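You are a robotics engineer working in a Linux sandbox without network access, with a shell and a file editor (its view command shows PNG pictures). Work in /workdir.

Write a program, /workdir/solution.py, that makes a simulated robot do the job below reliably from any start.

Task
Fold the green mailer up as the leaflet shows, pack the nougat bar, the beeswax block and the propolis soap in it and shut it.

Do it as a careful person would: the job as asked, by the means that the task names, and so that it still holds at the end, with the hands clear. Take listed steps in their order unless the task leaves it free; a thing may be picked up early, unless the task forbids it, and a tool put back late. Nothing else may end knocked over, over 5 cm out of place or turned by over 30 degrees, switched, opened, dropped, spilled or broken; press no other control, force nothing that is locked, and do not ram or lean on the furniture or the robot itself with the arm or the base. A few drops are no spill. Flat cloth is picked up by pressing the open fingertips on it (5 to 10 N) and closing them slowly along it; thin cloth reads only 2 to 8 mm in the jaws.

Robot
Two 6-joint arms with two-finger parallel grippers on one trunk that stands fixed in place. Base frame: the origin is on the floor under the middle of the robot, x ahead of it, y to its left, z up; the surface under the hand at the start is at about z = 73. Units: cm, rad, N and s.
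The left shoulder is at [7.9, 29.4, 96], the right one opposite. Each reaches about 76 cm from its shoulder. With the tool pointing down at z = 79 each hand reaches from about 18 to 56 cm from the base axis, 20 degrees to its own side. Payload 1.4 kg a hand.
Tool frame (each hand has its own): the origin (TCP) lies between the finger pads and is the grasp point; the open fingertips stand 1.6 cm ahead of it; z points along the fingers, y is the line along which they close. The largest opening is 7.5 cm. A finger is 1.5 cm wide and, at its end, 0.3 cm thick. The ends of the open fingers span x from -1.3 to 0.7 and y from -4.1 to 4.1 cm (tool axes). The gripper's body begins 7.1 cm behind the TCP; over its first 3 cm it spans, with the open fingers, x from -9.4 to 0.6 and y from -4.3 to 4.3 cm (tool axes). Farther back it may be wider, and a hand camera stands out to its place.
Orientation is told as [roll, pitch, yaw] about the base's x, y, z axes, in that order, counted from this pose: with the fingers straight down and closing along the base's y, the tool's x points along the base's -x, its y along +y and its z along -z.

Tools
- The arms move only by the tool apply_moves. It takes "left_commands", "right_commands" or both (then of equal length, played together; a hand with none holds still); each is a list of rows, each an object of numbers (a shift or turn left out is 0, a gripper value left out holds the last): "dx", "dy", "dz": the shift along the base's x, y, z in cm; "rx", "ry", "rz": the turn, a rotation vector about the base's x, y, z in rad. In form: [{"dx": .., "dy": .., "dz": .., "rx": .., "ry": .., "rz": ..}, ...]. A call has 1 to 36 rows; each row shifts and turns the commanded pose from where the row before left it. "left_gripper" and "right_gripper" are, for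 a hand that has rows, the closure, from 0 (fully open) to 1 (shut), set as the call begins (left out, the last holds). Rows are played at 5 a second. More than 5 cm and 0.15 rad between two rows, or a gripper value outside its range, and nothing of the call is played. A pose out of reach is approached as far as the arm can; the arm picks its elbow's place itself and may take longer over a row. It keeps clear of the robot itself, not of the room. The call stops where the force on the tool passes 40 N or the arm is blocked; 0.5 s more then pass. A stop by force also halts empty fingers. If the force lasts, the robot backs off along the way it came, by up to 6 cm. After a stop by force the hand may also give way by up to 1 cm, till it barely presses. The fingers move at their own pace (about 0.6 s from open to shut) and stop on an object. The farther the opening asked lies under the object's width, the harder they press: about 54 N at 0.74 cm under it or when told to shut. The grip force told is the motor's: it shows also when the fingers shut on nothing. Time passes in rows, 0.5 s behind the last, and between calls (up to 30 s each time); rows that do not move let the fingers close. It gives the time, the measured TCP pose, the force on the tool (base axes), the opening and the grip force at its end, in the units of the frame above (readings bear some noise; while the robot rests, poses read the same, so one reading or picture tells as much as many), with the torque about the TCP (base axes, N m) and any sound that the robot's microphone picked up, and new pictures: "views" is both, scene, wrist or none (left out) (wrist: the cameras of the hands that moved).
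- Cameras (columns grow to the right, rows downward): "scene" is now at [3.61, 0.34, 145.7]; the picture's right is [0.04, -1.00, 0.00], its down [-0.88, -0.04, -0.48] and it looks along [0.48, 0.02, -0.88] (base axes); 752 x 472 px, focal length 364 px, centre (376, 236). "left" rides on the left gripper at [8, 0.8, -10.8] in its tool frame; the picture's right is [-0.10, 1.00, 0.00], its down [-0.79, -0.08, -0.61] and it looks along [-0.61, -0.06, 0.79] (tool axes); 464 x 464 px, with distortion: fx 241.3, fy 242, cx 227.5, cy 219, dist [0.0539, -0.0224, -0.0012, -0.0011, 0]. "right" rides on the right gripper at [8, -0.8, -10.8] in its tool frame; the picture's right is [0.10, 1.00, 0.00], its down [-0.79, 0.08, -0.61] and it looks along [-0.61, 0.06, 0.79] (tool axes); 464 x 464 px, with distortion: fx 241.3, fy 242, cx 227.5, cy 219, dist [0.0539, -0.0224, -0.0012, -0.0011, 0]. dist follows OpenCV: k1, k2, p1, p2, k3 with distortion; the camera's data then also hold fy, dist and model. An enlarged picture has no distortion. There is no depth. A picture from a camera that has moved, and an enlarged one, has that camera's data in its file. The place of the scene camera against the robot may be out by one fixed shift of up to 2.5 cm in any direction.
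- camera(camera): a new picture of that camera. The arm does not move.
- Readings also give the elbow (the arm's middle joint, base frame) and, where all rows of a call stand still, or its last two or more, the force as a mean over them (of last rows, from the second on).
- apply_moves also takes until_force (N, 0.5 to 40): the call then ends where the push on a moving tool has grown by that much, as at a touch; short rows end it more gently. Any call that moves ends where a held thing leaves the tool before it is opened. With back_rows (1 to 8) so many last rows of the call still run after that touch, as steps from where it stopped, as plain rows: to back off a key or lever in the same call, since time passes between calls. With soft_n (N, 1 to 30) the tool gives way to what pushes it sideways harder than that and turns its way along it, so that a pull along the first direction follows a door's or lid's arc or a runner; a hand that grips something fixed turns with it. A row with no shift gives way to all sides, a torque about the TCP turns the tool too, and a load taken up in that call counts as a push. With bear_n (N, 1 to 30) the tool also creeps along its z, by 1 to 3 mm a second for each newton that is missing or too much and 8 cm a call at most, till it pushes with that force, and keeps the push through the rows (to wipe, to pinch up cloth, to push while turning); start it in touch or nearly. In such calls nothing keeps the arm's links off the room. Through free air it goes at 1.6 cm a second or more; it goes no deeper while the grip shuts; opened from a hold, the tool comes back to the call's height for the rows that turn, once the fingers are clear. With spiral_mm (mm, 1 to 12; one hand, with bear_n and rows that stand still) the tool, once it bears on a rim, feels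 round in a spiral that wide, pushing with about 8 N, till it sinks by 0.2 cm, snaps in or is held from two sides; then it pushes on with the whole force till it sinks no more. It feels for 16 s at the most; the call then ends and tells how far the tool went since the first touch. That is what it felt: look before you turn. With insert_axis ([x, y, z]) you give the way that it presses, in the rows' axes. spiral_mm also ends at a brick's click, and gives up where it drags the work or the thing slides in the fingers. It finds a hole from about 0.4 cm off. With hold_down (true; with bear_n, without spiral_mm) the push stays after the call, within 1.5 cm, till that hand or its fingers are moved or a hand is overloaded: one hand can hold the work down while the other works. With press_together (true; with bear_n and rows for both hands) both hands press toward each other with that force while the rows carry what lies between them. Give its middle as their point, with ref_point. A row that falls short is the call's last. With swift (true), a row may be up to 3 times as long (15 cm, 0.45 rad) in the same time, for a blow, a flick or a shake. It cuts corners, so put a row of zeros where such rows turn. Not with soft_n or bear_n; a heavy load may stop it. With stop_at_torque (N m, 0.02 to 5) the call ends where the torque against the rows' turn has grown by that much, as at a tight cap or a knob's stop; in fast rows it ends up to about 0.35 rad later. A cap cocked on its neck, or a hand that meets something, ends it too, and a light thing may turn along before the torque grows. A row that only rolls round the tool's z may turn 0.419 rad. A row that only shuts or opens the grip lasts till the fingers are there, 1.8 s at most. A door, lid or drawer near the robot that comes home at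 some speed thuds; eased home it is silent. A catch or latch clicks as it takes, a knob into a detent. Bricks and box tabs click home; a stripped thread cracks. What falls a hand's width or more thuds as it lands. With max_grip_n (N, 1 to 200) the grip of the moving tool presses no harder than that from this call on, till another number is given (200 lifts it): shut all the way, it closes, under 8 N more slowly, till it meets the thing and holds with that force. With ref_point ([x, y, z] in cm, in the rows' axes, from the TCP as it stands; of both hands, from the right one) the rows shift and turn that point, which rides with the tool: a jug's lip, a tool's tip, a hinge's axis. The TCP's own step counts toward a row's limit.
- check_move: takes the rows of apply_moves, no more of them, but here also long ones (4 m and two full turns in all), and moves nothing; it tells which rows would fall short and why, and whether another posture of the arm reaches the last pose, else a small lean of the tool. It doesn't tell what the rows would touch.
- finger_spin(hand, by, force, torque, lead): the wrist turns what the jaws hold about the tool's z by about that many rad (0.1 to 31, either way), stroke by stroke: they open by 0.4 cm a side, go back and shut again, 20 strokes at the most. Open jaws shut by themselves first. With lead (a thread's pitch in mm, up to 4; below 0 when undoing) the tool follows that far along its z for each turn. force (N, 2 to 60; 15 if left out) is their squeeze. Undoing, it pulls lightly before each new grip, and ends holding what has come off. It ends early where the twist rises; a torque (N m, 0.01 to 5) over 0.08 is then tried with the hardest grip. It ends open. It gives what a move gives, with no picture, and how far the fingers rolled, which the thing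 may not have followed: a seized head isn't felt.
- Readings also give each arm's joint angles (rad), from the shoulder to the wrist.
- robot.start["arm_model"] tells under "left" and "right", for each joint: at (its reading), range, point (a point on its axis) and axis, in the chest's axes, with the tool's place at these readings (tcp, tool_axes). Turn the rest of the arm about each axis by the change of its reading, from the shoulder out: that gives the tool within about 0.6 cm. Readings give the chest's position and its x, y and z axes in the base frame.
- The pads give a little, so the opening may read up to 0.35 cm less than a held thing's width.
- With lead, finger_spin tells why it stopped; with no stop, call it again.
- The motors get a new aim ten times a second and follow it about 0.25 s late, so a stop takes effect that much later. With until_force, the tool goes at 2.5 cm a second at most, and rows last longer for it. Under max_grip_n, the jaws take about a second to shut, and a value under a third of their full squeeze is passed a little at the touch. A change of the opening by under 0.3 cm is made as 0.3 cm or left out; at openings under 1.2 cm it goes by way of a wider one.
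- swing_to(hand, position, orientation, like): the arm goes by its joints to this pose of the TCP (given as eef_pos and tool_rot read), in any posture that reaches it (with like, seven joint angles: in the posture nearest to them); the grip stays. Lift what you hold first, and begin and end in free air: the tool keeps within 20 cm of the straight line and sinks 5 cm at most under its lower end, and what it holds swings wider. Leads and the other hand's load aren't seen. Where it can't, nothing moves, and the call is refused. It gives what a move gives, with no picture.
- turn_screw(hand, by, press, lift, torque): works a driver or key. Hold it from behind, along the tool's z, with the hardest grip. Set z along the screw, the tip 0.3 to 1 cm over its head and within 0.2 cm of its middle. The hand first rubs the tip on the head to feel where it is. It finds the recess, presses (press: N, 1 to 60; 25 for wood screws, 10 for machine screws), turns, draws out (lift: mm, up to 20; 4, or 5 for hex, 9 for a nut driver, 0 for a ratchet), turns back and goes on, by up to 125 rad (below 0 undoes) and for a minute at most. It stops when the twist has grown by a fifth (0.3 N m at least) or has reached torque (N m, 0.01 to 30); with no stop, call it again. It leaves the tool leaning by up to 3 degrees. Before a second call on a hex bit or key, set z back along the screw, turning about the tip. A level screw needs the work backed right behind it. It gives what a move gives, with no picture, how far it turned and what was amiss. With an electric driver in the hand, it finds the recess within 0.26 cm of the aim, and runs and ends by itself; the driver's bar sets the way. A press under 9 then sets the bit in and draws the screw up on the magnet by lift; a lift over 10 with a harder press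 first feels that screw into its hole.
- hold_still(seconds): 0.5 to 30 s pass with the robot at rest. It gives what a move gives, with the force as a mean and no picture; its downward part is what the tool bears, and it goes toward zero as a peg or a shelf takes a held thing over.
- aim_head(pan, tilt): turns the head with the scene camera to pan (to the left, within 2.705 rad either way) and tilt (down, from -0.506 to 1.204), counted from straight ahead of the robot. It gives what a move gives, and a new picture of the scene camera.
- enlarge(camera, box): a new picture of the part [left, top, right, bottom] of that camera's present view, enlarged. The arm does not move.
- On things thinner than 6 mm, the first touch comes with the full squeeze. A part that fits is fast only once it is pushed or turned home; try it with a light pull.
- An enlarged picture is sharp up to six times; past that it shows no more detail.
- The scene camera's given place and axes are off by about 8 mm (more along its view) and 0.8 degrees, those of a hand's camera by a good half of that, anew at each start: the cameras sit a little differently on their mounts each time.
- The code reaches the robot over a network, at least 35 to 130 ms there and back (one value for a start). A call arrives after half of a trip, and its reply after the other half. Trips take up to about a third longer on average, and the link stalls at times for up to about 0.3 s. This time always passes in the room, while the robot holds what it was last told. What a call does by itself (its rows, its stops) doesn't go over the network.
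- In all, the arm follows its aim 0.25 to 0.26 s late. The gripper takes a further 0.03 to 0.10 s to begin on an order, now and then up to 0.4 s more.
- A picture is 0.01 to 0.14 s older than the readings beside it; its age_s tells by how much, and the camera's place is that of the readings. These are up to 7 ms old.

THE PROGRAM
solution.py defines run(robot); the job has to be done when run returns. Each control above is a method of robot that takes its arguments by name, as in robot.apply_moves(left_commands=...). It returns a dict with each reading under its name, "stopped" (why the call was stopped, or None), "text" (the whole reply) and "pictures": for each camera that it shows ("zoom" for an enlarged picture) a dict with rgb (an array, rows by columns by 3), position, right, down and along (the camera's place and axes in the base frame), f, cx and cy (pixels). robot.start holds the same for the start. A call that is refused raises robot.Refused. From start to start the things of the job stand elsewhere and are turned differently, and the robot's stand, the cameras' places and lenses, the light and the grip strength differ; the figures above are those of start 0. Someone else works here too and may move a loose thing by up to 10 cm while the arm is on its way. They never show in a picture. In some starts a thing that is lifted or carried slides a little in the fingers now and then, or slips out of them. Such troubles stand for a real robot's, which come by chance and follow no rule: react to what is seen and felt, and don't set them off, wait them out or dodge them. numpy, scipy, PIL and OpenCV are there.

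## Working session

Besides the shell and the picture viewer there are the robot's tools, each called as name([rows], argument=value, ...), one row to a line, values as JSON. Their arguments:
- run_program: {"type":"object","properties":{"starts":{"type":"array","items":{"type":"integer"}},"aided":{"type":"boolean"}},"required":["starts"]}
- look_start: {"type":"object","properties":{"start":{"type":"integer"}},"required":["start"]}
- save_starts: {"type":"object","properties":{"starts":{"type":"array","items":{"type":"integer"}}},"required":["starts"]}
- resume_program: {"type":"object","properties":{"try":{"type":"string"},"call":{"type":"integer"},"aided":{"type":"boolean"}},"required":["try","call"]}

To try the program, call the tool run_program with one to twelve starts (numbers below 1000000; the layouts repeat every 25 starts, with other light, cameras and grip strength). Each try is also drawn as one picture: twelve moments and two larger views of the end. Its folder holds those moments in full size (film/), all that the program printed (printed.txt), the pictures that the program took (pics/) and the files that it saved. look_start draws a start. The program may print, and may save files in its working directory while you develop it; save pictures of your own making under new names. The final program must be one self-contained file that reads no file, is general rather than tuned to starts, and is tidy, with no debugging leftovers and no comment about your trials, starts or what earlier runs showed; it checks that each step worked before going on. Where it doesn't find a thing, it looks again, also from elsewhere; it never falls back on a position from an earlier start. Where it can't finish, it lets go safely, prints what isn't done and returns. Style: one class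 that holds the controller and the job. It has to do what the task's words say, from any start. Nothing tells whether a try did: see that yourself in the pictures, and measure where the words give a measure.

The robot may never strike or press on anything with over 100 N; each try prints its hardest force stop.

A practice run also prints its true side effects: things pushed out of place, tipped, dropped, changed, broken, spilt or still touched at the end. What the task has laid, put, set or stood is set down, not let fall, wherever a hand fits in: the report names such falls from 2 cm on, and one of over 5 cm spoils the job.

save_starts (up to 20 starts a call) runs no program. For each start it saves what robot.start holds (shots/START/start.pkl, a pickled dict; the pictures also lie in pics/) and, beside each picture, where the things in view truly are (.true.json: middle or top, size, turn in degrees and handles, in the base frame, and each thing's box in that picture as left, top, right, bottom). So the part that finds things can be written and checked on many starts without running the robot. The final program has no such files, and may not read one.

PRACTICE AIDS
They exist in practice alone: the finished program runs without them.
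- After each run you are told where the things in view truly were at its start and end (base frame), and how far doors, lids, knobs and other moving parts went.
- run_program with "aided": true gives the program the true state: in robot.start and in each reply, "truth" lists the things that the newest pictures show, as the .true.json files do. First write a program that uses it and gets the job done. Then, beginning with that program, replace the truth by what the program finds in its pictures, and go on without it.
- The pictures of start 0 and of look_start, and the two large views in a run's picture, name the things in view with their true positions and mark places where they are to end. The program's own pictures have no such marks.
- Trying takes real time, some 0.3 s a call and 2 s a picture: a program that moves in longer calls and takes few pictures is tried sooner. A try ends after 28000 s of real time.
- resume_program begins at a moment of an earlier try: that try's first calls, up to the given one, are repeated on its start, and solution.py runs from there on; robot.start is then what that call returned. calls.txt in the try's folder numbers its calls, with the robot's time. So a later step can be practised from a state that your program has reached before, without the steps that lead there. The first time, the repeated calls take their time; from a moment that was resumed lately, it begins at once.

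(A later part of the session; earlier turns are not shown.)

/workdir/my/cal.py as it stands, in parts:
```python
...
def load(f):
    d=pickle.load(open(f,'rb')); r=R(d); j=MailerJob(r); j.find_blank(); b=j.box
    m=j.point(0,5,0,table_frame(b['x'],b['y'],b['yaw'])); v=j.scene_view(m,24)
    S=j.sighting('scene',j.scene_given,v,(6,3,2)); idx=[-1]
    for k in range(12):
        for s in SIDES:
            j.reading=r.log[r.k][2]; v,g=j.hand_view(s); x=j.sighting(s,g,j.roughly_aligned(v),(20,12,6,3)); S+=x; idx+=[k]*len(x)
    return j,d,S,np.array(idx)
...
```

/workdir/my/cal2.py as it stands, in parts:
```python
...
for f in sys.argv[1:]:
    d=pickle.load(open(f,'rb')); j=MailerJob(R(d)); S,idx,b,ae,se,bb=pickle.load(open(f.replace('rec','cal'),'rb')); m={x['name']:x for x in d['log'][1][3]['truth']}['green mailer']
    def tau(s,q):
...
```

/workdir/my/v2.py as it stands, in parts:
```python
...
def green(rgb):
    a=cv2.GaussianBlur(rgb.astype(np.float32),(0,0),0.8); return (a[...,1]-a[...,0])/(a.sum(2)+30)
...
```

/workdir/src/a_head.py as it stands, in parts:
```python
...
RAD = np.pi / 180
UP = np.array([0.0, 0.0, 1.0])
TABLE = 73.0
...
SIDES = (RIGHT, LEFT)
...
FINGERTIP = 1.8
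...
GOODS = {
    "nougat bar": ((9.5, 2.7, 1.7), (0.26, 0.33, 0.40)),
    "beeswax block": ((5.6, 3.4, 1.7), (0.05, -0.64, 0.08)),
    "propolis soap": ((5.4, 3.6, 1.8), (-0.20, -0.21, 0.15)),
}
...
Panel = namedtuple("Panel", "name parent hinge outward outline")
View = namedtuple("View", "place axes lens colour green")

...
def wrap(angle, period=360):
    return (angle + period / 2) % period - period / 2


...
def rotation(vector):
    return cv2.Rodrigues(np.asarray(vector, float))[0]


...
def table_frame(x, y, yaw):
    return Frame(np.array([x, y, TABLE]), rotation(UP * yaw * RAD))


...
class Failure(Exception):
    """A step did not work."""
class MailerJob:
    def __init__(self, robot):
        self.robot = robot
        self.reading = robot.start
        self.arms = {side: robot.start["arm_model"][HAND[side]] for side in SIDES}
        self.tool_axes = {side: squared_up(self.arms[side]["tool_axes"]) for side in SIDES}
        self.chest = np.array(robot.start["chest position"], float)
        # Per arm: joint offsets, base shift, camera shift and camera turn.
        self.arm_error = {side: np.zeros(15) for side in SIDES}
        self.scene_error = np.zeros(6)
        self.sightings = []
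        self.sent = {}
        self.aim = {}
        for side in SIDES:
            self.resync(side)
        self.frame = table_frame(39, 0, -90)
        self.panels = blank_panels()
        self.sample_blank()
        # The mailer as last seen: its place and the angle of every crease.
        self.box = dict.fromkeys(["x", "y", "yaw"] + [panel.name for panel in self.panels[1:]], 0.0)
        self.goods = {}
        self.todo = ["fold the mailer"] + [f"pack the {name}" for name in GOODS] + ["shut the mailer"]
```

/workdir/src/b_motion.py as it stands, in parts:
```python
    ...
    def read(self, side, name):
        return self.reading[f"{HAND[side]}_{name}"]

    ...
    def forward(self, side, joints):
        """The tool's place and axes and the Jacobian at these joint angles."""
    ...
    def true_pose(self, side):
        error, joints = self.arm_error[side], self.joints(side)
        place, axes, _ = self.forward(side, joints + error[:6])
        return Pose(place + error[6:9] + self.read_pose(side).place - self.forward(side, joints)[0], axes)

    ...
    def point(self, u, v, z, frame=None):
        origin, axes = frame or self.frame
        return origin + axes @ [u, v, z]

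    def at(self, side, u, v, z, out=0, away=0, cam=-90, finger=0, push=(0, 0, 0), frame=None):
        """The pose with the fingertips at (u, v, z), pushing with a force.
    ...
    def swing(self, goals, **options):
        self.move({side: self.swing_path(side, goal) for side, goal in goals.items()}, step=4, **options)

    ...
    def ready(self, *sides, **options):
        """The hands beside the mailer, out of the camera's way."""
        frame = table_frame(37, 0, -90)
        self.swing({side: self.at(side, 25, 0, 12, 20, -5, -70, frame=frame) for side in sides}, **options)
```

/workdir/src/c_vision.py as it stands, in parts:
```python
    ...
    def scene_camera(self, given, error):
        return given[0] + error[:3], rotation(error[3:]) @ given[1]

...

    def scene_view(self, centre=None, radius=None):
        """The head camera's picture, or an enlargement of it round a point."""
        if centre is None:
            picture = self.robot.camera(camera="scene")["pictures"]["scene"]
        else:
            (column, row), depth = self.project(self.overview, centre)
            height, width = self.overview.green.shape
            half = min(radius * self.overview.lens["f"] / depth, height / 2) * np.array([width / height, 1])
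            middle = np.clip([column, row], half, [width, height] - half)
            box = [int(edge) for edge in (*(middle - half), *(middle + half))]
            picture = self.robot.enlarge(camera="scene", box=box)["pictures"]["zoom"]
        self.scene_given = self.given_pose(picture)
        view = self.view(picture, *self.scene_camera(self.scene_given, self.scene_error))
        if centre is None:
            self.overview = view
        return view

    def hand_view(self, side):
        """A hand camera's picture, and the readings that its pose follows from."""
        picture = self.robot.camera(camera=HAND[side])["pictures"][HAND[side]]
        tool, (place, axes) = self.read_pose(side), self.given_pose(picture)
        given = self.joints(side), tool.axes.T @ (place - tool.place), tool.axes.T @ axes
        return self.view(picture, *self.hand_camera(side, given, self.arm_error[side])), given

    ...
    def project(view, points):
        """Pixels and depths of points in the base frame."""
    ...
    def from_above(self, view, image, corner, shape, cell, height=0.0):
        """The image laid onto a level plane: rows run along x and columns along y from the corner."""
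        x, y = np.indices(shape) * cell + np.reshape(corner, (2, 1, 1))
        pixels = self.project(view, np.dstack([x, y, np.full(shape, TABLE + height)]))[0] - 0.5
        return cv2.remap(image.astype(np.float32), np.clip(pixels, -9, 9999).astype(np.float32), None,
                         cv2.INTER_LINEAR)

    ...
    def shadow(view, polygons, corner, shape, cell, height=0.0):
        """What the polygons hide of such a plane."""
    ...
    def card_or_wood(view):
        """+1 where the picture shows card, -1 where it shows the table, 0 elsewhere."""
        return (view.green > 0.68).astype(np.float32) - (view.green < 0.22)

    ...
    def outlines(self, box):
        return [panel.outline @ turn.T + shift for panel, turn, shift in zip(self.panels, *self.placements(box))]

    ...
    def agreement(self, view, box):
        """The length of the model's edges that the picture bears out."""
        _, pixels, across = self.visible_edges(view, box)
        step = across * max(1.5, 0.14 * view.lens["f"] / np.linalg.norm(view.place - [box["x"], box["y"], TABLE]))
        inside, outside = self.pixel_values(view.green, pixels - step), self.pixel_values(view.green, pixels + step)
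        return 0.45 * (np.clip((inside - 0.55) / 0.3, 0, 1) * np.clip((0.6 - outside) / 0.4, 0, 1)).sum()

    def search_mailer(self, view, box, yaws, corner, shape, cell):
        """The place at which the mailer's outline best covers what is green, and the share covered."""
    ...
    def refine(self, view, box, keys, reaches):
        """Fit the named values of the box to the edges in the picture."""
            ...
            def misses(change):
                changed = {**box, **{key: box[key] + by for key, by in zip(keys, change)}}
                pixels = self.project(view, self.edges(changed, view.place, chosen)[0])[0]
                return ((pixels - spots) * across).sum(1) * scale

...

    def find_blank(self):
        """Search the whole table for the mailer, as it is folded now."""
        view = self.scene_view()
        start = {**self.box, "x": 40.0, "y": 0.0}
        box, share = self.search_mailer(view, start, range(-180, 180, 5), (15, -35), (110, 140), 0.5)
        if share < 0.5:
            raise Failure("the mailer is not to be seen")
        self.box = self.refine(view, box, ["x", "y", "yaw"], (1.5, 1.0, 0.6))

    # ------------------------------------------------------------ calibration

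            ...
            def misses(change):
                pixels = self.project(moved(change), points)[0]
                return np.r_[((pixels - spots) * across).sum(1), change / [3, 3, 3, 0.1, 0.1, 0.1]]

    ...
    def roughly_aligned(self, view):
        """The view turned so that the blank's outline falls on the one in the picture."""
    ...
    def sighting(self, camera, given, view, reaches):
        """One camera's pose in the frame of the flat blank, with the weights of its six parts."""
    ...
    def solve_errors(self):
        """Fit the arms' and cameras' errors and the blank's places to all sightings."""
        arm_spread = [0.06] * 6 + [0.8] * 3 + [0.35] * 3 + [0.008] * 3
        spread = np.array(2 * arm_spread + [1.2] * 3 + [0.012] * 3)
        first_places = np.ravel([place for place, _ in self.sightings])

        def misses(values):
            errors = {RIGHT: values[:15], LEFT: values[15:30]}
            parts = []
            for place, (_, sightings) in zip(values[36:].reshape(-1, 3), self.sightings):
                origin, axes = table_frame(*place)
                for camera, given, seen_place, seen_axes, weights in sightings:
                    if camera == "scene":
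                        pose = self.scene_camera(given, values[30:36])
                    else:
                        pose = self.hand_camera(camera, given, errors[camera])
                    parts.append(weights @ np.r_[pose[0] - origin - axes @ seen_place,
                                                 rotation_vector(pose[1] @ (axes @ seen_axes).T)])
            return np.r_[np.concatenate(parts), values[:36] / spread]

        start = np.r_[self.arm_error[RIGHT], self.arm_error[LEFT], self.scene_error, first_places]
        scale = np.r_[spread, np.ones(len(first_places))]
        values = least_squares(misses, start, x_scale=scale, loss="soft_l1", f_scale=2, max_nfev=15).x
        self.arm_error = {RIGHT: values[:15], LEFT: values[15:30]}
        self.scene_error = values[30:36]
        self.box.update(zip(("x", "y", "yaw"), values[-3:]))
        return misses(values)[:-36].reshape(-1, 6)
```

View /workdir/my/m.png

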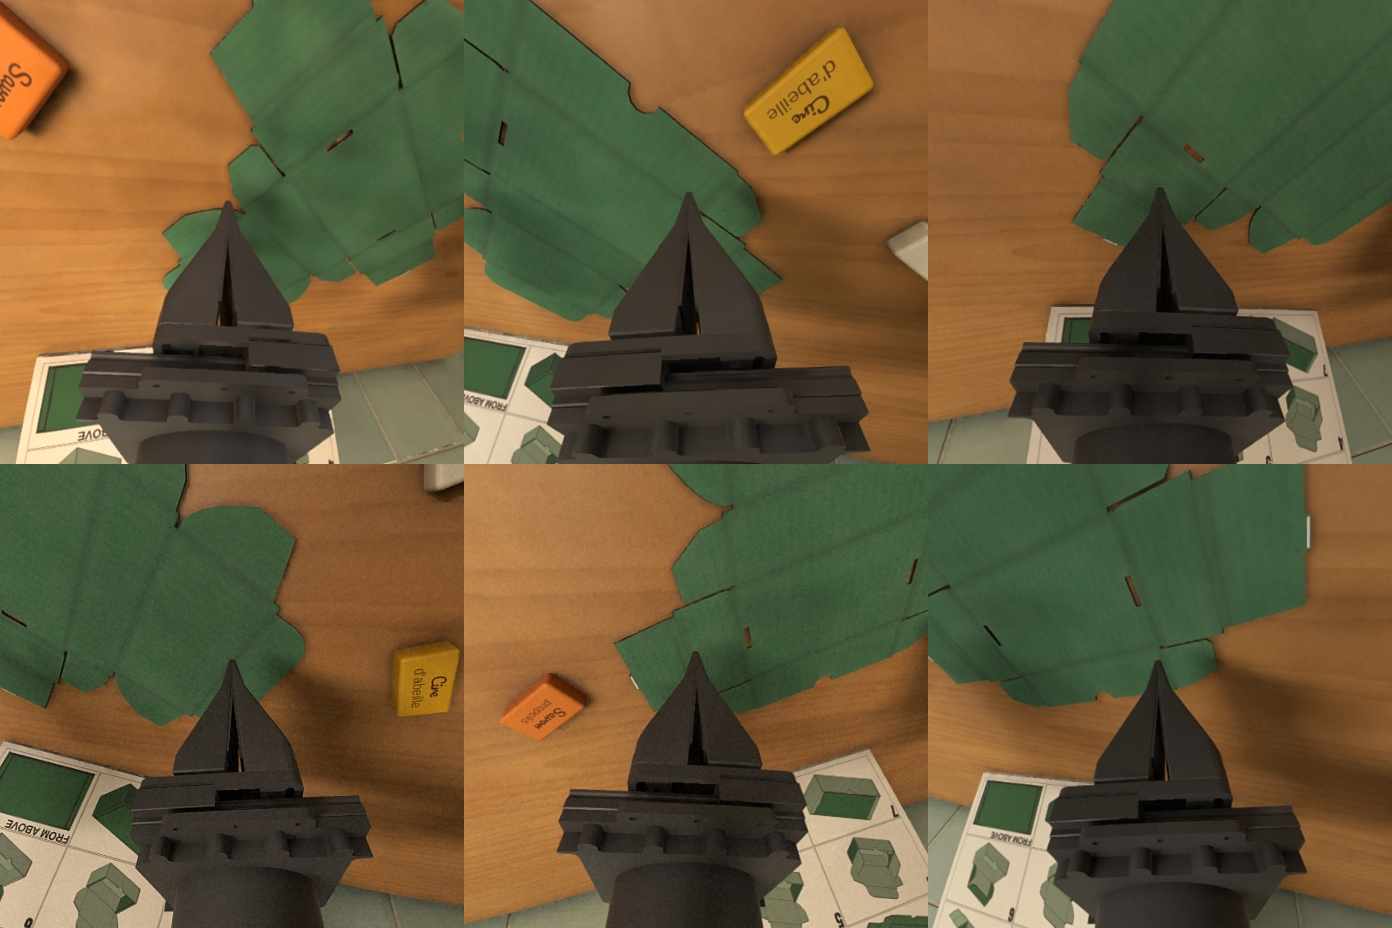

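```bash
cd /workdir; python - <<'E'
s=open('src/c_vision.py').read()
i=s.index('    def find_blank(self):'); k=s.index('    # ------------------------------------------------------------ calibration')
s=s[:i]+'''    def find_mailer(self):
        """Search the whole table for the mailer, as it is folded now."""
        view = self.scene_view()
        start = {**self.box, "x": 40.0, "y": 0.0}
        box, share = self.search_mailer(view, start, range(-180, 180, 5), (15, -35), (110, 140), 0.5)
        if share < 0.4:
            raise Failure("the mailer is not to be seen")
        self.box = self.refine(view, box, ["x", "y", "yaw"], (1.5, 1.0, 0.6))

    def mailer_view(self):
        corners = np.vstack(self.outlines(self.box))
        pixels = self.project(self.overview, corners)[0]
        return self.scene_view(pixels.min(0) - 16, pixels.max(0) + 16)

    def track(self, view, box, ranges):
        """Fit the mailer's place and the named creases, each within its range. Also gives the share fitted."""
        cell = 0.2
        corner, shape = np.array([box["x"] - 25, box["y"] - 30]), (280, 300)
        seen = self.from_above(view, self.card_or_wood(view), corner, shape, cell)

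        def score(box):
            covered = self.shadow(view, self.outlines(box), corner, shape, cell)
            return (covered * seen).sum() * cell ** 2 + 0.5 * self.agreement(view, box)

        def scanned(box, key, values):
            return max(({**box, key: float(value)} for value in values), key=score)

        def shifted(box, reach):
            mask = self.shadow(view, self.outlines(box), corner, shape, cell)
            steps = int(reach / cell)
            column, row = cv2.minMaxLoc(cv2.matchTemplate(np.pad(seen, steps), mask, cv2.TM_CCORR))[3]
            return {**box, "x": box["x"] + (row - steps) * cell, "y": box["y"] + (column - steps) * cell}

        def settled(box):
            for key, (low, high) in ranges.items():
                box = scanned(box, key, [box[key], *np.arange(low, high + 1, 3)])
            return self.refine(view, box, ["x", "y", "yaw", *ranges], (0.6, 0.35))

        moved = max((shifted({**box, "yaw": box["yaw"] + by}, 4) for by in range(-12, 13, 3)), key=score)
        moved = self.refine(view, moved, ["x", "y", "yaw"], (0.8, 0.4))
        box = settled(max(settled(box), settled(moved), key=score))
        covered = self.shadow(view, self.outlines(box), corner, shape, cell) > 0
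        card = seen > 0.5
        near = cv2.dilate(covered.astype(np.uint8), np.ones((15, 15))) > 0
        wrong = (covered & (seen < -0.5)).sum() + (card & near & ~covered).sum()
        return box, 1 - wrong / max((covered & card).sum(), 1)

    def look(self, ranges=None, **expected):
        """See where the mailer is and how the named creases stand."""
        self.box.update(expected)
        box, fitted = self.track(self.mailer_view(), self.box, ranges or {})
        if fitted < 0.65:
            self.find_mailer()
            box, fitted = self.track(self.mailer_view(), self.box, ranges or {})
        self.box = box
        self.frame = table_frame(box["x"], box["y"], box["yaw"] - 90 * self.front_side)

    # -------------------------------------------------------------- the goods

    @staticmethod
    def block_outline(x, y, yaw, size):
        """The faces of a block that lies on the table."""
        ring = np.array([(1, 1, 0), (-1, 1, 0), (-1, -1, 0), (1, -1, 0)]) * (np.array(size) / 2 - 0.05)
        low = ring @ rotation(UP * yaw * RAD).T + [x, y, TABLE]
        high = low + UP * size[2]
        return [high] + [np.array([low[k], low[k - 1], high[k - 1], high[k]]) for k in range(4)]

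    def find_good(self, view, name, corner, extent, least=0.6):
        """The good in the part of the table from the corner on, or None."""
        (length, width, height), colour = GOODS[name]
        noise = np.float32([0.04, 0.09])
        seen, wanted = view.colour[..., :2] / noise, colour[:2] / noise
        share = np.minimum(seen @ wanted / (wanted @ wanted), 1.4)
        alike = ((share > 0.55) & (np.linalg.norm(seen - share[..., None] * wanted, axis=2) < 3.2)
                 & (view.colour[..., 2] > colour[2] - 0.65))
        hand = (view.colour[..., 1] > 0.3) & (view.colour[..., 2] < -0.25) & (view.green < 0.65)
        image = np.where(alike, 1.0, np.where(hand, -0.05, -1.0))

        def best_place(middle, extent, cell, yaws, sizes):
            span = int(15 / cell) | 1
            corner = middle - np.array(extent) / 2
            shape = tuple(int(side / cell) + span for side in extent)
            seen = self.from_above(view, image, corner - span // 2 * cell, shape, cell, height / 2)
            best = (-np.inf,)
            for size in sizes:
                for yaw in yaws:
                    mask = self.shadow(view, self.block_outline(*middle, yaw, size), middle - span // 2 * cell,
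                                       (span, span), cell, height / 2)
                    rim = cv2.dilate(mask, np.ones((int(2.4 / cell) | 1,) * 2)) - mask
                    scores = (cv2.matchTemplate(seen, mask, cv2.TM_CCORR)
                              - cv2.matchTemplate(np.maximum(seen, 0), rim, cv2.TM_CCORR))
                    _, score, _, (column, row) = cv2.minMaxLoc(scores)
                    if score > best[0]:
                        best = score, score / max(mask.sum(), 1), corner + np.array([row, column]) * cell, yaw, size
            return best[1:]

        flat, on_edge = (length, width, height), (length, height, width)
        _, middle, yaw, _ = best_place(np.add(corner, np.divide(extent, 2)), extent, 0.35, range(0, 180, 15), [flat])
        _, middle, yaw, size = best_place(middle, (3, 3), 0.15, yaw + np.arange(-24, 25, 4), [flat, on_edge])
        fitted, middle, yaw, size = best_place(middle, (0.8, 0.8), 0.08, yaw + np.arange(-4, 4.1, 1), [size])
        return Good(*middle, yaw, size) if fitted > least else None

'''+s[k:]
s=s.replace('''    def scene_view(self, centre=None, radius=None):
        """The head camera's picture, or an enlargement of it round a point."""
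        if centre is None:
            picture = self.robot.camera(camera="scene")["pictures"]["scene"]
        else:
            (column, row), depth = self.project(self.overview, centre)
            height, width = self.overview.green.shape
            half = min(radius * self.overview.lens["f"] / depth, height / 2) * np.array([width / height, 1])
            middle = np.clip([column, row], half, [width, height] - half)
''','''    def scene_view(self, top_left=None, bottom_right=None):
        """The head camera's picture, or an enlargement that holds a part of it."""
        if top_left is None:
            picture = self.robot.camera(camera="scene")["pictures"]["scene"]
        else:
            size = np.array(self.overview.green.shape[::-1])
            half = size / 2 * min(1, ((bottom_right - top_left) / size).max())
            middle = np.clip((top_left + bottom_right) / 2, half, size - half)
''').replace("        if centre is None:\n            self.overview","        if top_left is None:\n            self.overview")
s=s.replace('''            return np.r_[np.concatenate(parts), values[:36] / spread]
''','''            heights = []
            for side, joints in self.touches:
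                place, axes, _ = self.forward(side, joints + errors[side][:6])
                heights.append((place + errors[side][6:9] + axes @ [0.15, 0, FINGERTIP])[2] - TABLE - 0.08)
            return np.r_[np.concatenate(parts), np.divide(heights, 0.06), values[:36] / spread]
''').replace('''        values = least_squares(misses, start, x_scale=scale, loss="soft_l1", f_scale=2, max_nfev=15).x
''','''        values = least_squares(misses, start, x_scale=scale, max_nfev=6).x
        values = least_squares(misses, values, x_scale=scale, loss="soft_l1", f_scale=3, max_nfev=8).x
''').replace('''        return misses(values)[:-36].reshape(-1, 6)
''','''        self.overview = self.overview._replace(
            **dict(zip(("place", "axes"), self.scene_camera(self.scene_given, self.scene_error))))
        for side in SIDES:
            self.aim[side] = self.true_pose(side)

    def calibrate(self, stations):
        """Take pictures of the flat blank with all cameras and fit the errors of arms and cameras."""
        for _ in range(3):
            self.look()
            before = np.array([self.box[key] for key in ("x", "y", "yaw")])
            view = self.mailer_view()
            sightings = self.sighting("scene", self.scene_given, view, (6, 3, 2))
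            x, y, _ = self.point(0, 5, 0, table_frame(*before))
            frame = table_frame(np.clip(x, 37, 43), np.clip(y, -6, 6), -90)
            for station in stations:
                self.swing({side: self.at(side, *station, frame=frame) for side in SIDES}, jaws=0)
                for side in SIDES:
                    view, given = self.hand_view(side)
                    sightings += self.sighting(side, given, self.roughly_aligned(view), (20, 12, 6, 3))
            self.ready(*SIDES)
            self.look()
            lay_still = np.abs(wrap(before - [self.box[key] for key in ("x", "y", "yaw")])).max() < 0.7
            cameras = [sighting[0] for sighting in sightings]
            if lay_still and "scene" in cameras and min(map(cameras.count, SIDES)) >= len(stations) - 2:
                self.sightings.append((before, sightings))
                self.solve_errors()
                return
        raise Failure("the hand cameras do not make out the blank")
''')
open('src/c_vision.py','w').write(s)
s=open('src/a_head.py').read()
s=s.replace('''View = namedtuple''','''Good = namedtuple("Good", "x y yaw size")
Grasp = namedtuple("Grasp", "side turn pitch roll width")
View = namedtuple''').replace('''        self.sightings = []
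''','''        self.sightings = []
        self.touches = []
''').replace('''        self.goods = {}
''','''        # The hand that the front wall faces while the mailer lies sideways, else 0.
        self.front_side = 0
        self.goods = {}
''')
open('src/a_head.py','w').write(s)
E
cat > my/tg.py <<'E'
import pickle,sys,time,numpy as np
sys.path.insert(0,'.'); from solution import *
np.set_printoptions(precision=1,suppress=True,linewidth=220)
class R:
    def __init__(s,d): s.start=d['start']; s.log=d['log']; s.k=1
    def nxt(s,**k): n,a,rd,r=s.log[s.k]; s.k+=1; return r
    camera=enlarge=nxt
for f in sys.argv[1:]:
    d=pickle.load(open(f,'rb')); r=R(d); j=MailerJob(r); S,idx,b,j.arm_error,j.scene_error,j.box=pickle.load(open(f.replace('rec','cal'),'rb'))
    T={x['name']:x for l in d['log'] for x in l[3]['truth']}; m=T['green mailer']; a=j.box['yaw']-m['yaw']
    def tr(n): p=rotation(UP*a*RAD)@(np.array(T[n]['centre'])-m['centre']); return p[0]+j.box['x'],p[1]+j.box['y'],T[n]['yaw']+a
    def show(g,n): return '-' if g is None else str(np.array([g.x-tr(n)[0],g.y-tr(n)[1],wrap(g.yaw-tr(n)[2],180)]))+('' if g.size==GOODS[n][0] else 'EDGE')
    v=j.scene_view(); t=time.time(); print(f[9:16],[show(j.find_good(v,n,(14,-54),(58,108)),n) for n in GOODS],'%.1f'%(time.time()-t)); r.k=3; o={n:[] for n in GOODS}
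    for k in range(12):
        for s in SIDES:
            j.reading=r.log[r.k][2]; v,g=j.hand_view(s)
            for n in GOODS:
                p,z=j.project(v,np.r_[tr(n)[:2],74])
                if z<28 and (p>40).all() and p[0]<424 and p[1]<330: o[n].append(show(j.find_good(v,n,np.array(tr(n)[:2])-10,(24,24)),n))
    for n in o: print('   ',n[:3],*o[n][:8])
E
cat src/a_head.py src/b_motion.py src/c_vision.py > solution.py; python my/tg.py runs/080_*/rec.pkl
```

```text
start13 ['[-0.2  1.3 -1.2]', '[-0.4  0.8 -0.2]', '[-0.2 -0.6  1.8]'] 0.3
    nou
    bee
    pro [-0.3  0.1 -0.2] [-0.3  0.1 -1.2]
start15 ['[ 0.4  0.3 -0.1]', '[ 0.4  0.  -2.1]', '[ 0.  -0.1 -0.1]'] 0.3
    nou [0.2 0.2 0.9] [0.3 0.2 0.9]
    bee [ 0.6  0.  -1.1] [ 0.6  0.  -1.1] [ 0.4 -0.2  0.9] [ 0.2 -0.1 -0.1] [0.6 0.2 0.9]
    pro [-0.2  0.2 -6.1]EDGE
start2/ ['[ 0.   0.1 -0.6]', '[-0.1  0.1  0.4]', '[-0.2 -0.1 -1.6]'] 0.3
    nou [0.2 0.  0.4]
    bee [ 0.1 -0.1  0.4] [-0.1  0.4 -1.6] [ 0.1  0.1 -0.6] [ 0.  -0.1 -0.6] [ 0.  -0.  -0.6]
    pro [-0.  -0.2  0.4] [-0.2  0.   2.4]EDGE
start20 ['[0.2 0.6 0.8]', '[ 0.   0.5 -1.2]', '[ 0.2 -0.7 -1.2]'] 0.3
    nou [ 0.1  0.3 -0.2]
    bee
    pro [-0.1 -0.2  2.8] - [ 0.1 -0.2  0.8] [ 0.2 -0.3 -0.2] -
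start5/ ['[ 0.2  0.3 -0. ]', '[ 0.4  0.4 -1. ]', '-'] 0.3
    nou
    bee [ 0.3  0.1 -1. ] [ 0.4  0.4 -1. ] [-0.   0.1  2. ] [0.6 0.6 1. ]
    pro
start7/ ['[-0.1  0.2  1. ]', '[-0.1 -0.   2. ]', '[ 0.2 -0.2  2. ]'] 0.3
    nou
    bee [-0.3 -0.2  1. ] [-0.2  0.   1. ]
    pro [ 0.1 -0.2  0. ] - [-0.1 -0.  -2. ] [ 0.1 -0.3  0. ] [ 0.1 -0.3  0. ] [ 0.3 -0.1 -1. ] [ 0.2 -0.1  0. ] [ 0.1 -0.1 -1. ]
```

```bash
cd /workdir && ls src my && wc -l src/* my/steps.py my/lib2.py && cat src/a_head.py
```

```text
my:
am.py
b.sh
blank.png
cal.py
cal2.py
e.py
e1.py
e10.py
e2.py
e3.py
e4.py
e5.py
e6.py
e7.py
e8.py
e9.py
geo.py
hview.py
ik.py
k.py
kfit.py
last.sh
leaf.png
lib0.py
lib1.py
lib2.py
m.png
m2.png
mock.py
mont.py
mont0.png
mont1.png
mont2.png
rect.png
rect.py
steps.py
steps_079.py
t_left.png
t_right.png
tg.py
top.py
v1.py
v2.py
v3.py
v4.py

src:
a_head.py
b_motion.py
c_vision.py
x_collect.py
  152 src/a_head.py
  188 src/b_motion.py
  439 src/c_vision.py
   21 src/x_collect.py
  196 my/steps.py
  123 my/lib2.py
 1119 total
"""Fold a one-piece mailer, pack three goods in it and shut it.

Lengths are in cm, forces in N and angles in degrees (joint angles and rotation
vectors in rad). Hand poses are given in a work frame that stands on the table
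under the middle of the mailer's floor: u to the robot's right, v away from the
robot, z up. They are written for the right hand and mirrored for the left one.
"""
from collections import namedtuple

import cv2
import numpy as np
from scipy.ndimage import map_coordinates
from scipy.optimize import least_squares

RAD = np.pi / 180
UP = np.array([0.0, 0.0, 1.0])
TABLE = 73.0

RIGHT, LEFT = 1, -1
SIDES = (RIGHT, LEFT)
HAND = {RIGHT: "right", LEFT: "left"}
JOINTS = [0, 1, 3, 4, 5, 6]
JOINT_STIFFNESS = np.array([25000, 35000, 35000, 1600, 1280, 1280.0])  # N cm / rad
FULL_OPENING = 7.5
FULL_GRIP = 200
FINGERTIP = 1.8

# The blank, laid flat: u along the front wall, v toward the lid.
CARD = 0.28
HALF_DEPTH = 4.65
WALL_HEIGHT = 4.94
LID_LENGTH = 8.97
WING_HINGE = 7.21

# Size, and colour as log(G/R), log(B/G) and log brightness over those of the wood.
GOODS = {
    "nougat bar": ((9.5, 2.7, 1.7), (0.26, 0.33, 0.40)),
    "beeswax block": ((5.6, 3.4, 1.7), (0.05, -0.64, 0.08)),
    "propolis soap": ((5.4, 3.6, 1.8), (-0.20, -0.21, 0.15)),
}
CARD_COLOUR = 0.69

Pose = namedtuple("Pose", "place axes wrench", defaults=[np.zeros(6)])
Frame = namedtuple("Frame", "origin axes")
Panel = namedtuple("Panel", "name parent hinge outward outline")
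Good = namedtuple("Good", "x y yaw size")
Grasp = namedtuple("Grasp", "side turn pitch roll width")
View = namedtuple("View", "place axes lens colour green")


def sin(angle):
    return np.sin(angle * RAD)


def cos(angle):
    return np.cos(angle * RAD)


def wrap(angle, period=360):
    return (angle + period / 2) % period - period / 2


def unit(vectors):
    return vectors / (np.linalg.norm(vectors, axis=-1, keepdims=True) + 1e-12)


def rotation(vector):
    return cv2.Rodrigues(np.asarray(vector, float))[0]


def rotation_vector(matrix):
    return cv2.Rodrigues(np.ascontiguousarray(matrix))[0].ravel()


def squared_up(axes):
    left, _, right = np.linalg.svd(np.array(axes, float).T)
    return left @ right


def table_frame(x, y, yaw):
    return Frame(np.array([x, y, TABLE]), rotation(UP * yaw * RAD))


def swung(pose, centre, axis, angle):
    """The pose turned about a line."""
    turn = rotation(axis * angle * RAD)
    return pose._replace(place=centre + turn @ (pose.place - centre), axes=turn @ pose.axes)


def blank_panels():
    """The panels of the blank, each after the one that it hangs on."""
    def whole(half):
        return half + [(-u, v) for u, v in half[::-1]]

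    notch = [(0.3, -8.38), (0.8, -8.68), (1.1, -9.45)]
    panels = [
        ("floor", None, (0, 0), (0, 1), whole([(8.32, -4.65), (8.32, 4.65)])),
        ("front", "floor", (0, -4.65), (0, -1), whole(notch + [(8, -9.45), (8, -4.65)])),
        ("back", "floor", (0, 4.65), (0, 1), whole([(8, 4.65), (8, 9.45)])),
        ("lid", "back", (0, 9.45), (0, 1), whole([(7.21, 9.45), (7.21, 18.42)])),
        ("flap", "lid", (0, 18.42), (0, 1),
         whole([(6.8, 18.42), (6.8, 20.4), (6.55, 21.4), (6, 22.1), (5.3, 22.5), (4.5, 22.65)])),
    ]
    ear = [(8, 4.9), (11.95, 4.9), (12.3, 5.25), (12.3, 7.7), (9.8, 9.2), (8, 9.3)]
    wing = [(7.21, 9.65), (7.8, 9.72), (8.4, 10.05), (9.2, 10.7), (10.2, 11.95),
            (11.16, 13.65), (11.16, 16.6), (7.21, 17.98)]
    for side, hand in HAND.items():
        for name, parent, hinge, outline in (
            ("front ear", "front", 8, [(u, -v) for u, v in ear[::-1]]),
            ("back ear", "back", 8, ear),
            ("outer", "floor", 8.32, [(8.32, -4.7), (13.12, -4.8), (13.12, 4.8), (8.32, 4.7)]),
            ("top", f"{hand} outer", 13.12, [(13.12, -4.4), (13.82, -4.4), (13.82, 4.4), (13.12, 4.4)]),
            ("inner", f"{hand} top", 13.82, [(13.82, -4.4), (18.45, -4.1), (18.45, 4.1), (13.82, 4.4)]),
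            ("wing", "lid", 7.21, wing),
        ):
            outline = [(side * u, v) for u, v in outline[::side]]
            panels.append((f"{hand} {name}", parent, (side * hinge, 0), (side, 0), outline))
    return [Panel(name, parent, np.array([*hinge, 0.0]), np.array([*outward, 0.0]),
                  np.array([(u, v, 0.0) for u, v in outline]))
            for name, parent, hinge, outward, outline in panels]


class Failure(Exception):
    """A step did not work."""


class MailerJob:
    def __init__(self, robot):
        self.robot = robot
        self.reading = robot.start
        self.arms = {side: robot.start["arm_model"][HAND[side]] for side in SIDES}
        self.tool_axes = {side: squared_up(self.arms[side]["tool_axes"]) for side in SIDES}
        self.chest = np.array(robot.start["chest position"], float)
        # Per arm: joint offsets, base shift, camera shift and camera turn.
        self.arm_error = {side: np.zeros(15) for side in SIDES}
        self.scene_error = np.zeros(6)
        self.sightings = []
        self.touches = []
        self.sent = {}
        self.aim = {}
        for side in SIDES:
            self.resync(side)
        self.frame = table_frame(39, 0, -90)
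        self.panels = blank_panels()
        self.sample_blank()
        # The mailer as last seen: its place and the angle of every crease.
        self.box = dict.fromkeys(["x", "y", "yaw"] + [panel.name for panel in self.panels[1:]], 0.0)
        # The hand that the front wall faces while the mailer lies sideways, else 0.
        self.front_side = 0
        self.goods = {}
        self.todo = ["fold the mailer"] + [f"pack the {name}" for name in GOODS] + ["shut the mailer"]
```

```bash
cd /workdir && cat src/b_motion.py
```

```text
    # ------------------------------------------------------------------ arms

    def read(self, side, name):
        return self.reading[f"{HAND[side]}_{name}"]

    def joints(self, side):
        return np.array(self.read(side, "joint angles"), float)[JOINTS]

    def forward(self, side, joints):
        """The tool's place and axes and the Jacobian at these joint angles."""
        arm = self.arms[side]
        turn, shift, points, axes = np.eye(3), self.chest, [], []
        for angle, j in zip(joints, JOINTS):
            points.append(turn @ arm["point"][j] + shift)
            axes.append(unit(turn @ arm["axis"][j]))
            step = rotation(axes[-1] * (angle - arm["at"][j]))
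            turn, shift = step @ turn, step @ (shift - points[-1]) + points[-1]
        place = turn @ arm["tcp"] + shift
        return place, turn @ self.tool_axes[side], np.hstack([np.cross(axes, place - points), axes]).T

    def inverse(self, side, pose, joints):
        """The joint readings at which the tool truly has this pose, and by how much they miss it."""
        offsets, shift = self.arm_error[side][:6], self.arm_error[side][6:9]
        weight = np.array([1, 1, 1, 15, 15, 15.0])
        joints = joints + offsets
        for _ in range(40):
            place, axes, jacobian = self.forward(side, joints)
            miss = np.r_[pose.place - shift - place, rotation_vector(pose.axes @ axes.T)] * weight
            if np.abs(miss).max() < 0.01:
                break
            scaled = jacobian * weight[:, None]
            joints = joints + np.clip(np.linalg.solve(scaled.T @ scaled + np.eye(6), scaled.T @ miss), -0.3, 0.3)
        return joints - offsets, np.abs(miss).max()

    def posture(self, side, pose):
        """Joint angles for a pose, found from the middle of the ranges, and their room to the limits."""
        joints, miss = self.inverse(side, pose, np.array([0, 0.3, 1.3, 0.9, 1.57, 0]))
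        limits = np.array(self.arms[side]["range"])[JOINTS]
        room = np.minimum(joints - limits[:, 0], limits[:, 1] - joints).min() / RAD
        return joints, room if miss < 0.05 else -90

    def read_pose(self, side):
        roll, pitch, yaw = self.read(side, "tool_rot")
        axes = rotation([0, 0, yaw]) @ rotation([0, pitch, 0]) @ rotation([roll, 0, 0])
        return Pose(np.array(self.read(side, "eef_pos"), float), axes @ np.diag([-1.0, 1, -1]))

    def true_pose(self, side):
        error, joints = self.arm_error[side], self.joints(side)
        place, axes, _ = self.forward(side, joints + error[:6])
        return Pose(place + error[6:9] + self.read_pose(side).place - self.forward(side, joints)[0], axes)

    def resync(self, side):
        """After a stop the robot counts its rows from where the hand is."""
        self.sent[side] = self.read_pose(side)
        self.aim[side] = self.true_pose(side)

    def point(self, u, v, z, frame=None):
        origin, axes = frame or self.frame
        return origin + axes @ [u, v, z]

    def at(self, side, u, v, z, out=0, away=0, cam=-90, finger=0, push=(0, 0, 0), frame=None):
        """The pose with the fingertips at (u, v, z), pushing with a force.

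        The hand leans `out` along u and `away` along v, and its camera points to the
        azimuth `cam`. With open jaws, `finger` is the offset of the finger that is meant.
        """
        frame = frame or self.frame
        along = -unit(np.array([side * np.tan(out * RAD), np.tan(away * RAD), 1]))
        across = np.array([side * cos(cam), sin(cam), 0])
        across = unit(across - along * (across @ along))
        axes = frame.axes @ np.array([across, np.cross(along, across), along]).T
        lever = axes @ [0.15, side * finger, FINGERTIP]
        force = frame.axes @ (np.array(push, float) * [side, 1, 1])
        return Pose(self.point(side * u, v, z, frame) - lever, axes, np.r_[force, np.cross(lever, force)])

    def tip(self, side):
        """Where the fingertips are, as (u, v, z)."""
        place, axes, _ = self.true_pose(side)
        return self.frame.axes.T @ (place + axes @ [0.15, 0, FINGERTIP] - self.frame.origin) * [side, 1, 1]

    def plan(self, paths, step, rows):
        """Rows for the paths, and the poses that they end at. The soft joints are led by the push."""
        sent, joints = dict(self.sent), {side: self.joints(side) for side in paths}
        plans = {side: [] for side in paths}
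        for k in range(max(map(len, paths.values()))):
            legs = {}
            for side, path in paths.items():
                pose = path[min(k, len(path) - 1)]
                joints[side] = self.inverse(side, pose, joints[side])[0]
                lead = pose.wrench @ self.forward(side, joints[side])[2] / JOINT_STIFFNESS
                place, axes, _ = self.forward(side, joints[side] + lead)
                legs[side] = np.r_[place - sent[side].place, rotation_vector(axes @ sent[side].axes.T)]
                sent[side] = Pose(place, axes)

            def needed(shift):
                return max(max(np.linalg.norm(leg[:3]) / shift, np.linalg.norm(leg[3:]) / 0.13)
                           for leg in legs.values())

            count = max(rows, int(np.ceil(needed(step) - 0.02)))
            for side, leg in legs.items():
                plans[side] += [dict(zip(("dx", "dy", "dz", "rx", "ry", "rz"), map(float, leg / count)))] * count
        return plans, sent

    def move(self, paths, jaws=None, grip=None, step=3.0, rows=1, carrying=False):
        """Take the hands through their poses, together. `jaws` are openings, set at the outset."""
        paths = {side: path if isinstance(path, list) else [path] for side, path in paths.items()}
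        options = {} if grip is None else {"max_grip_n": grip}
        if jaws is not None:
            for side, opening in (jaws if isinstance(jaws, dict) else dict.fromkeys(paths, jaws)).items():
                options[f"{HAND[side]}_gripper"] = float(np.clip(1 - opening / FULL_OPENING, 0, 1))
        plans, ends = self.plan(paths, step, rows)
        for first in range(0, len(next(iter(plans.values()))), 36):
            commands = {f"{HAND[side]}_commands": plan[first:first + 36] for side, plan in plans.items()}
            self.reading = self.robot.apply_moves(**commands, **options)
            stopped = self.reading["stopped"]
            if stopped or "short by" in self.reading["text"]:
                for side in paths:
                    self.resync(side)
                if stopped and (carrying or "held thing" not in stopped):
                    raise Failure(f"a move was stopped ({stopped})")
                return self.finish_move(paths, step, carrying)
        for side, path in paths.items():
            self.sent[side], self.aim[side] = ends[side], path[-1]

    def finish_move(self, paths, step, carrying):
        """Go on with a move that was cut short, from the waypoint that is nearest."""
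        rest = {}
        for side, path in paths.items():
            gaps = [self.gap(side, pose) for pose in path]
            rest[side] = path[min(int(np.argmin(gaps)) + 1, len(path) - 1):]
        plans, ends = self.plan(rest, step, 2)
        self.reading = self.robot.apply_moves(
            **{f"{HAND[side]}_commands": plan[:36] for side, plan in plans.items()})
        complete = not self.reading["stopped"] and "short by" not in self.reading["text"]
        for side, path in paths.items():
            if complete and len(plans[side]) <= 36:
                self.sent[side], self.aim[side] = ends[side], path[-1]
            else:
                self.resync(side)
        if (carrying and self.reading["stopped"]) or max(self.gap(side, paths[side][-1]) for side in paths) > 3:
            raise Failure("a hand did not get where it should")

    def gap(self, side, pose):
        place, axes, _ = self.true_pose(side)
        return np.linalg.norm(place - pose.place) + 10 * np.linalg.norm(rotation_vector(axes @ pose.axes.T))

    def go(self, side, *waypoints, **options):
        """Move one hand through waypoints that are given as for `at`."""
        self.move({side: [self.at(side, *waypoint) for waypoint in waypoints]}, **options)

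    def set_jaws(self, side, opening, grip=FULL_GRIP, rows=3):
        self.move({side: self.aim[side]}, jaws=opening, grip=grip, rows=rows)

    def swing_path(self, side, goal):
        """A straight way to the goal on which the hand turns as its joints allow."""
        start, end = self.joints(side), self.posture(side, goal)[0]
        path = []
        for share in (0.25, 0.5, 0.75):
            axes = self.forward(side, start + (end - start) * share + self.arm_error[side][:6])[1]
            path.append(Pose(self.aim[side].place + (goal.place - self.aim[side].place) * share, axes))
        return path + [goal]

    def swing(self, goals, **options):
        self.move({side: self.swing_path(side, goal) for side, goal in goals.items()}, step=4, **options)

    def reachable(self, paths):
        """Whether the robot can follow the paths without meeting a limit or itself."""
        plans, _ = self.plan(paths, 1e3, 1)
        commands = {}
        for side, plan in plans.items():
            commands[f"{HAND[side]}_commands"] = merged = []
            for k, row in enumerate(plan):
                if k and row is plan[k - 1]:
                    merged[-1] = {key: merged[-1][key] + row[key] for key in row}
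                else:
                    merged.append(row)
        return "short by" not in self.robot.check_move(**commands)["text"]

    def stand_aside(self):
        """Both hands far out, where the head camera sees the whole table."""
        frame = table_frame(31, 0, -90)
        self.swing({side: self.at(side, 41, 0, 17, 5, frame=frame) for side in SIDES}, jaws=0, grip=FULL_GRIP)

    def ready(self, *sides, **options):
        """The hands beside the mailer, out of the camera's way."""
        frame = table_frame(37, 0, -90)
        self.swing({side: self.at(side, 25, 0, 12, 20, -5, -70, frame=frame) for side in sides}, **options)
```

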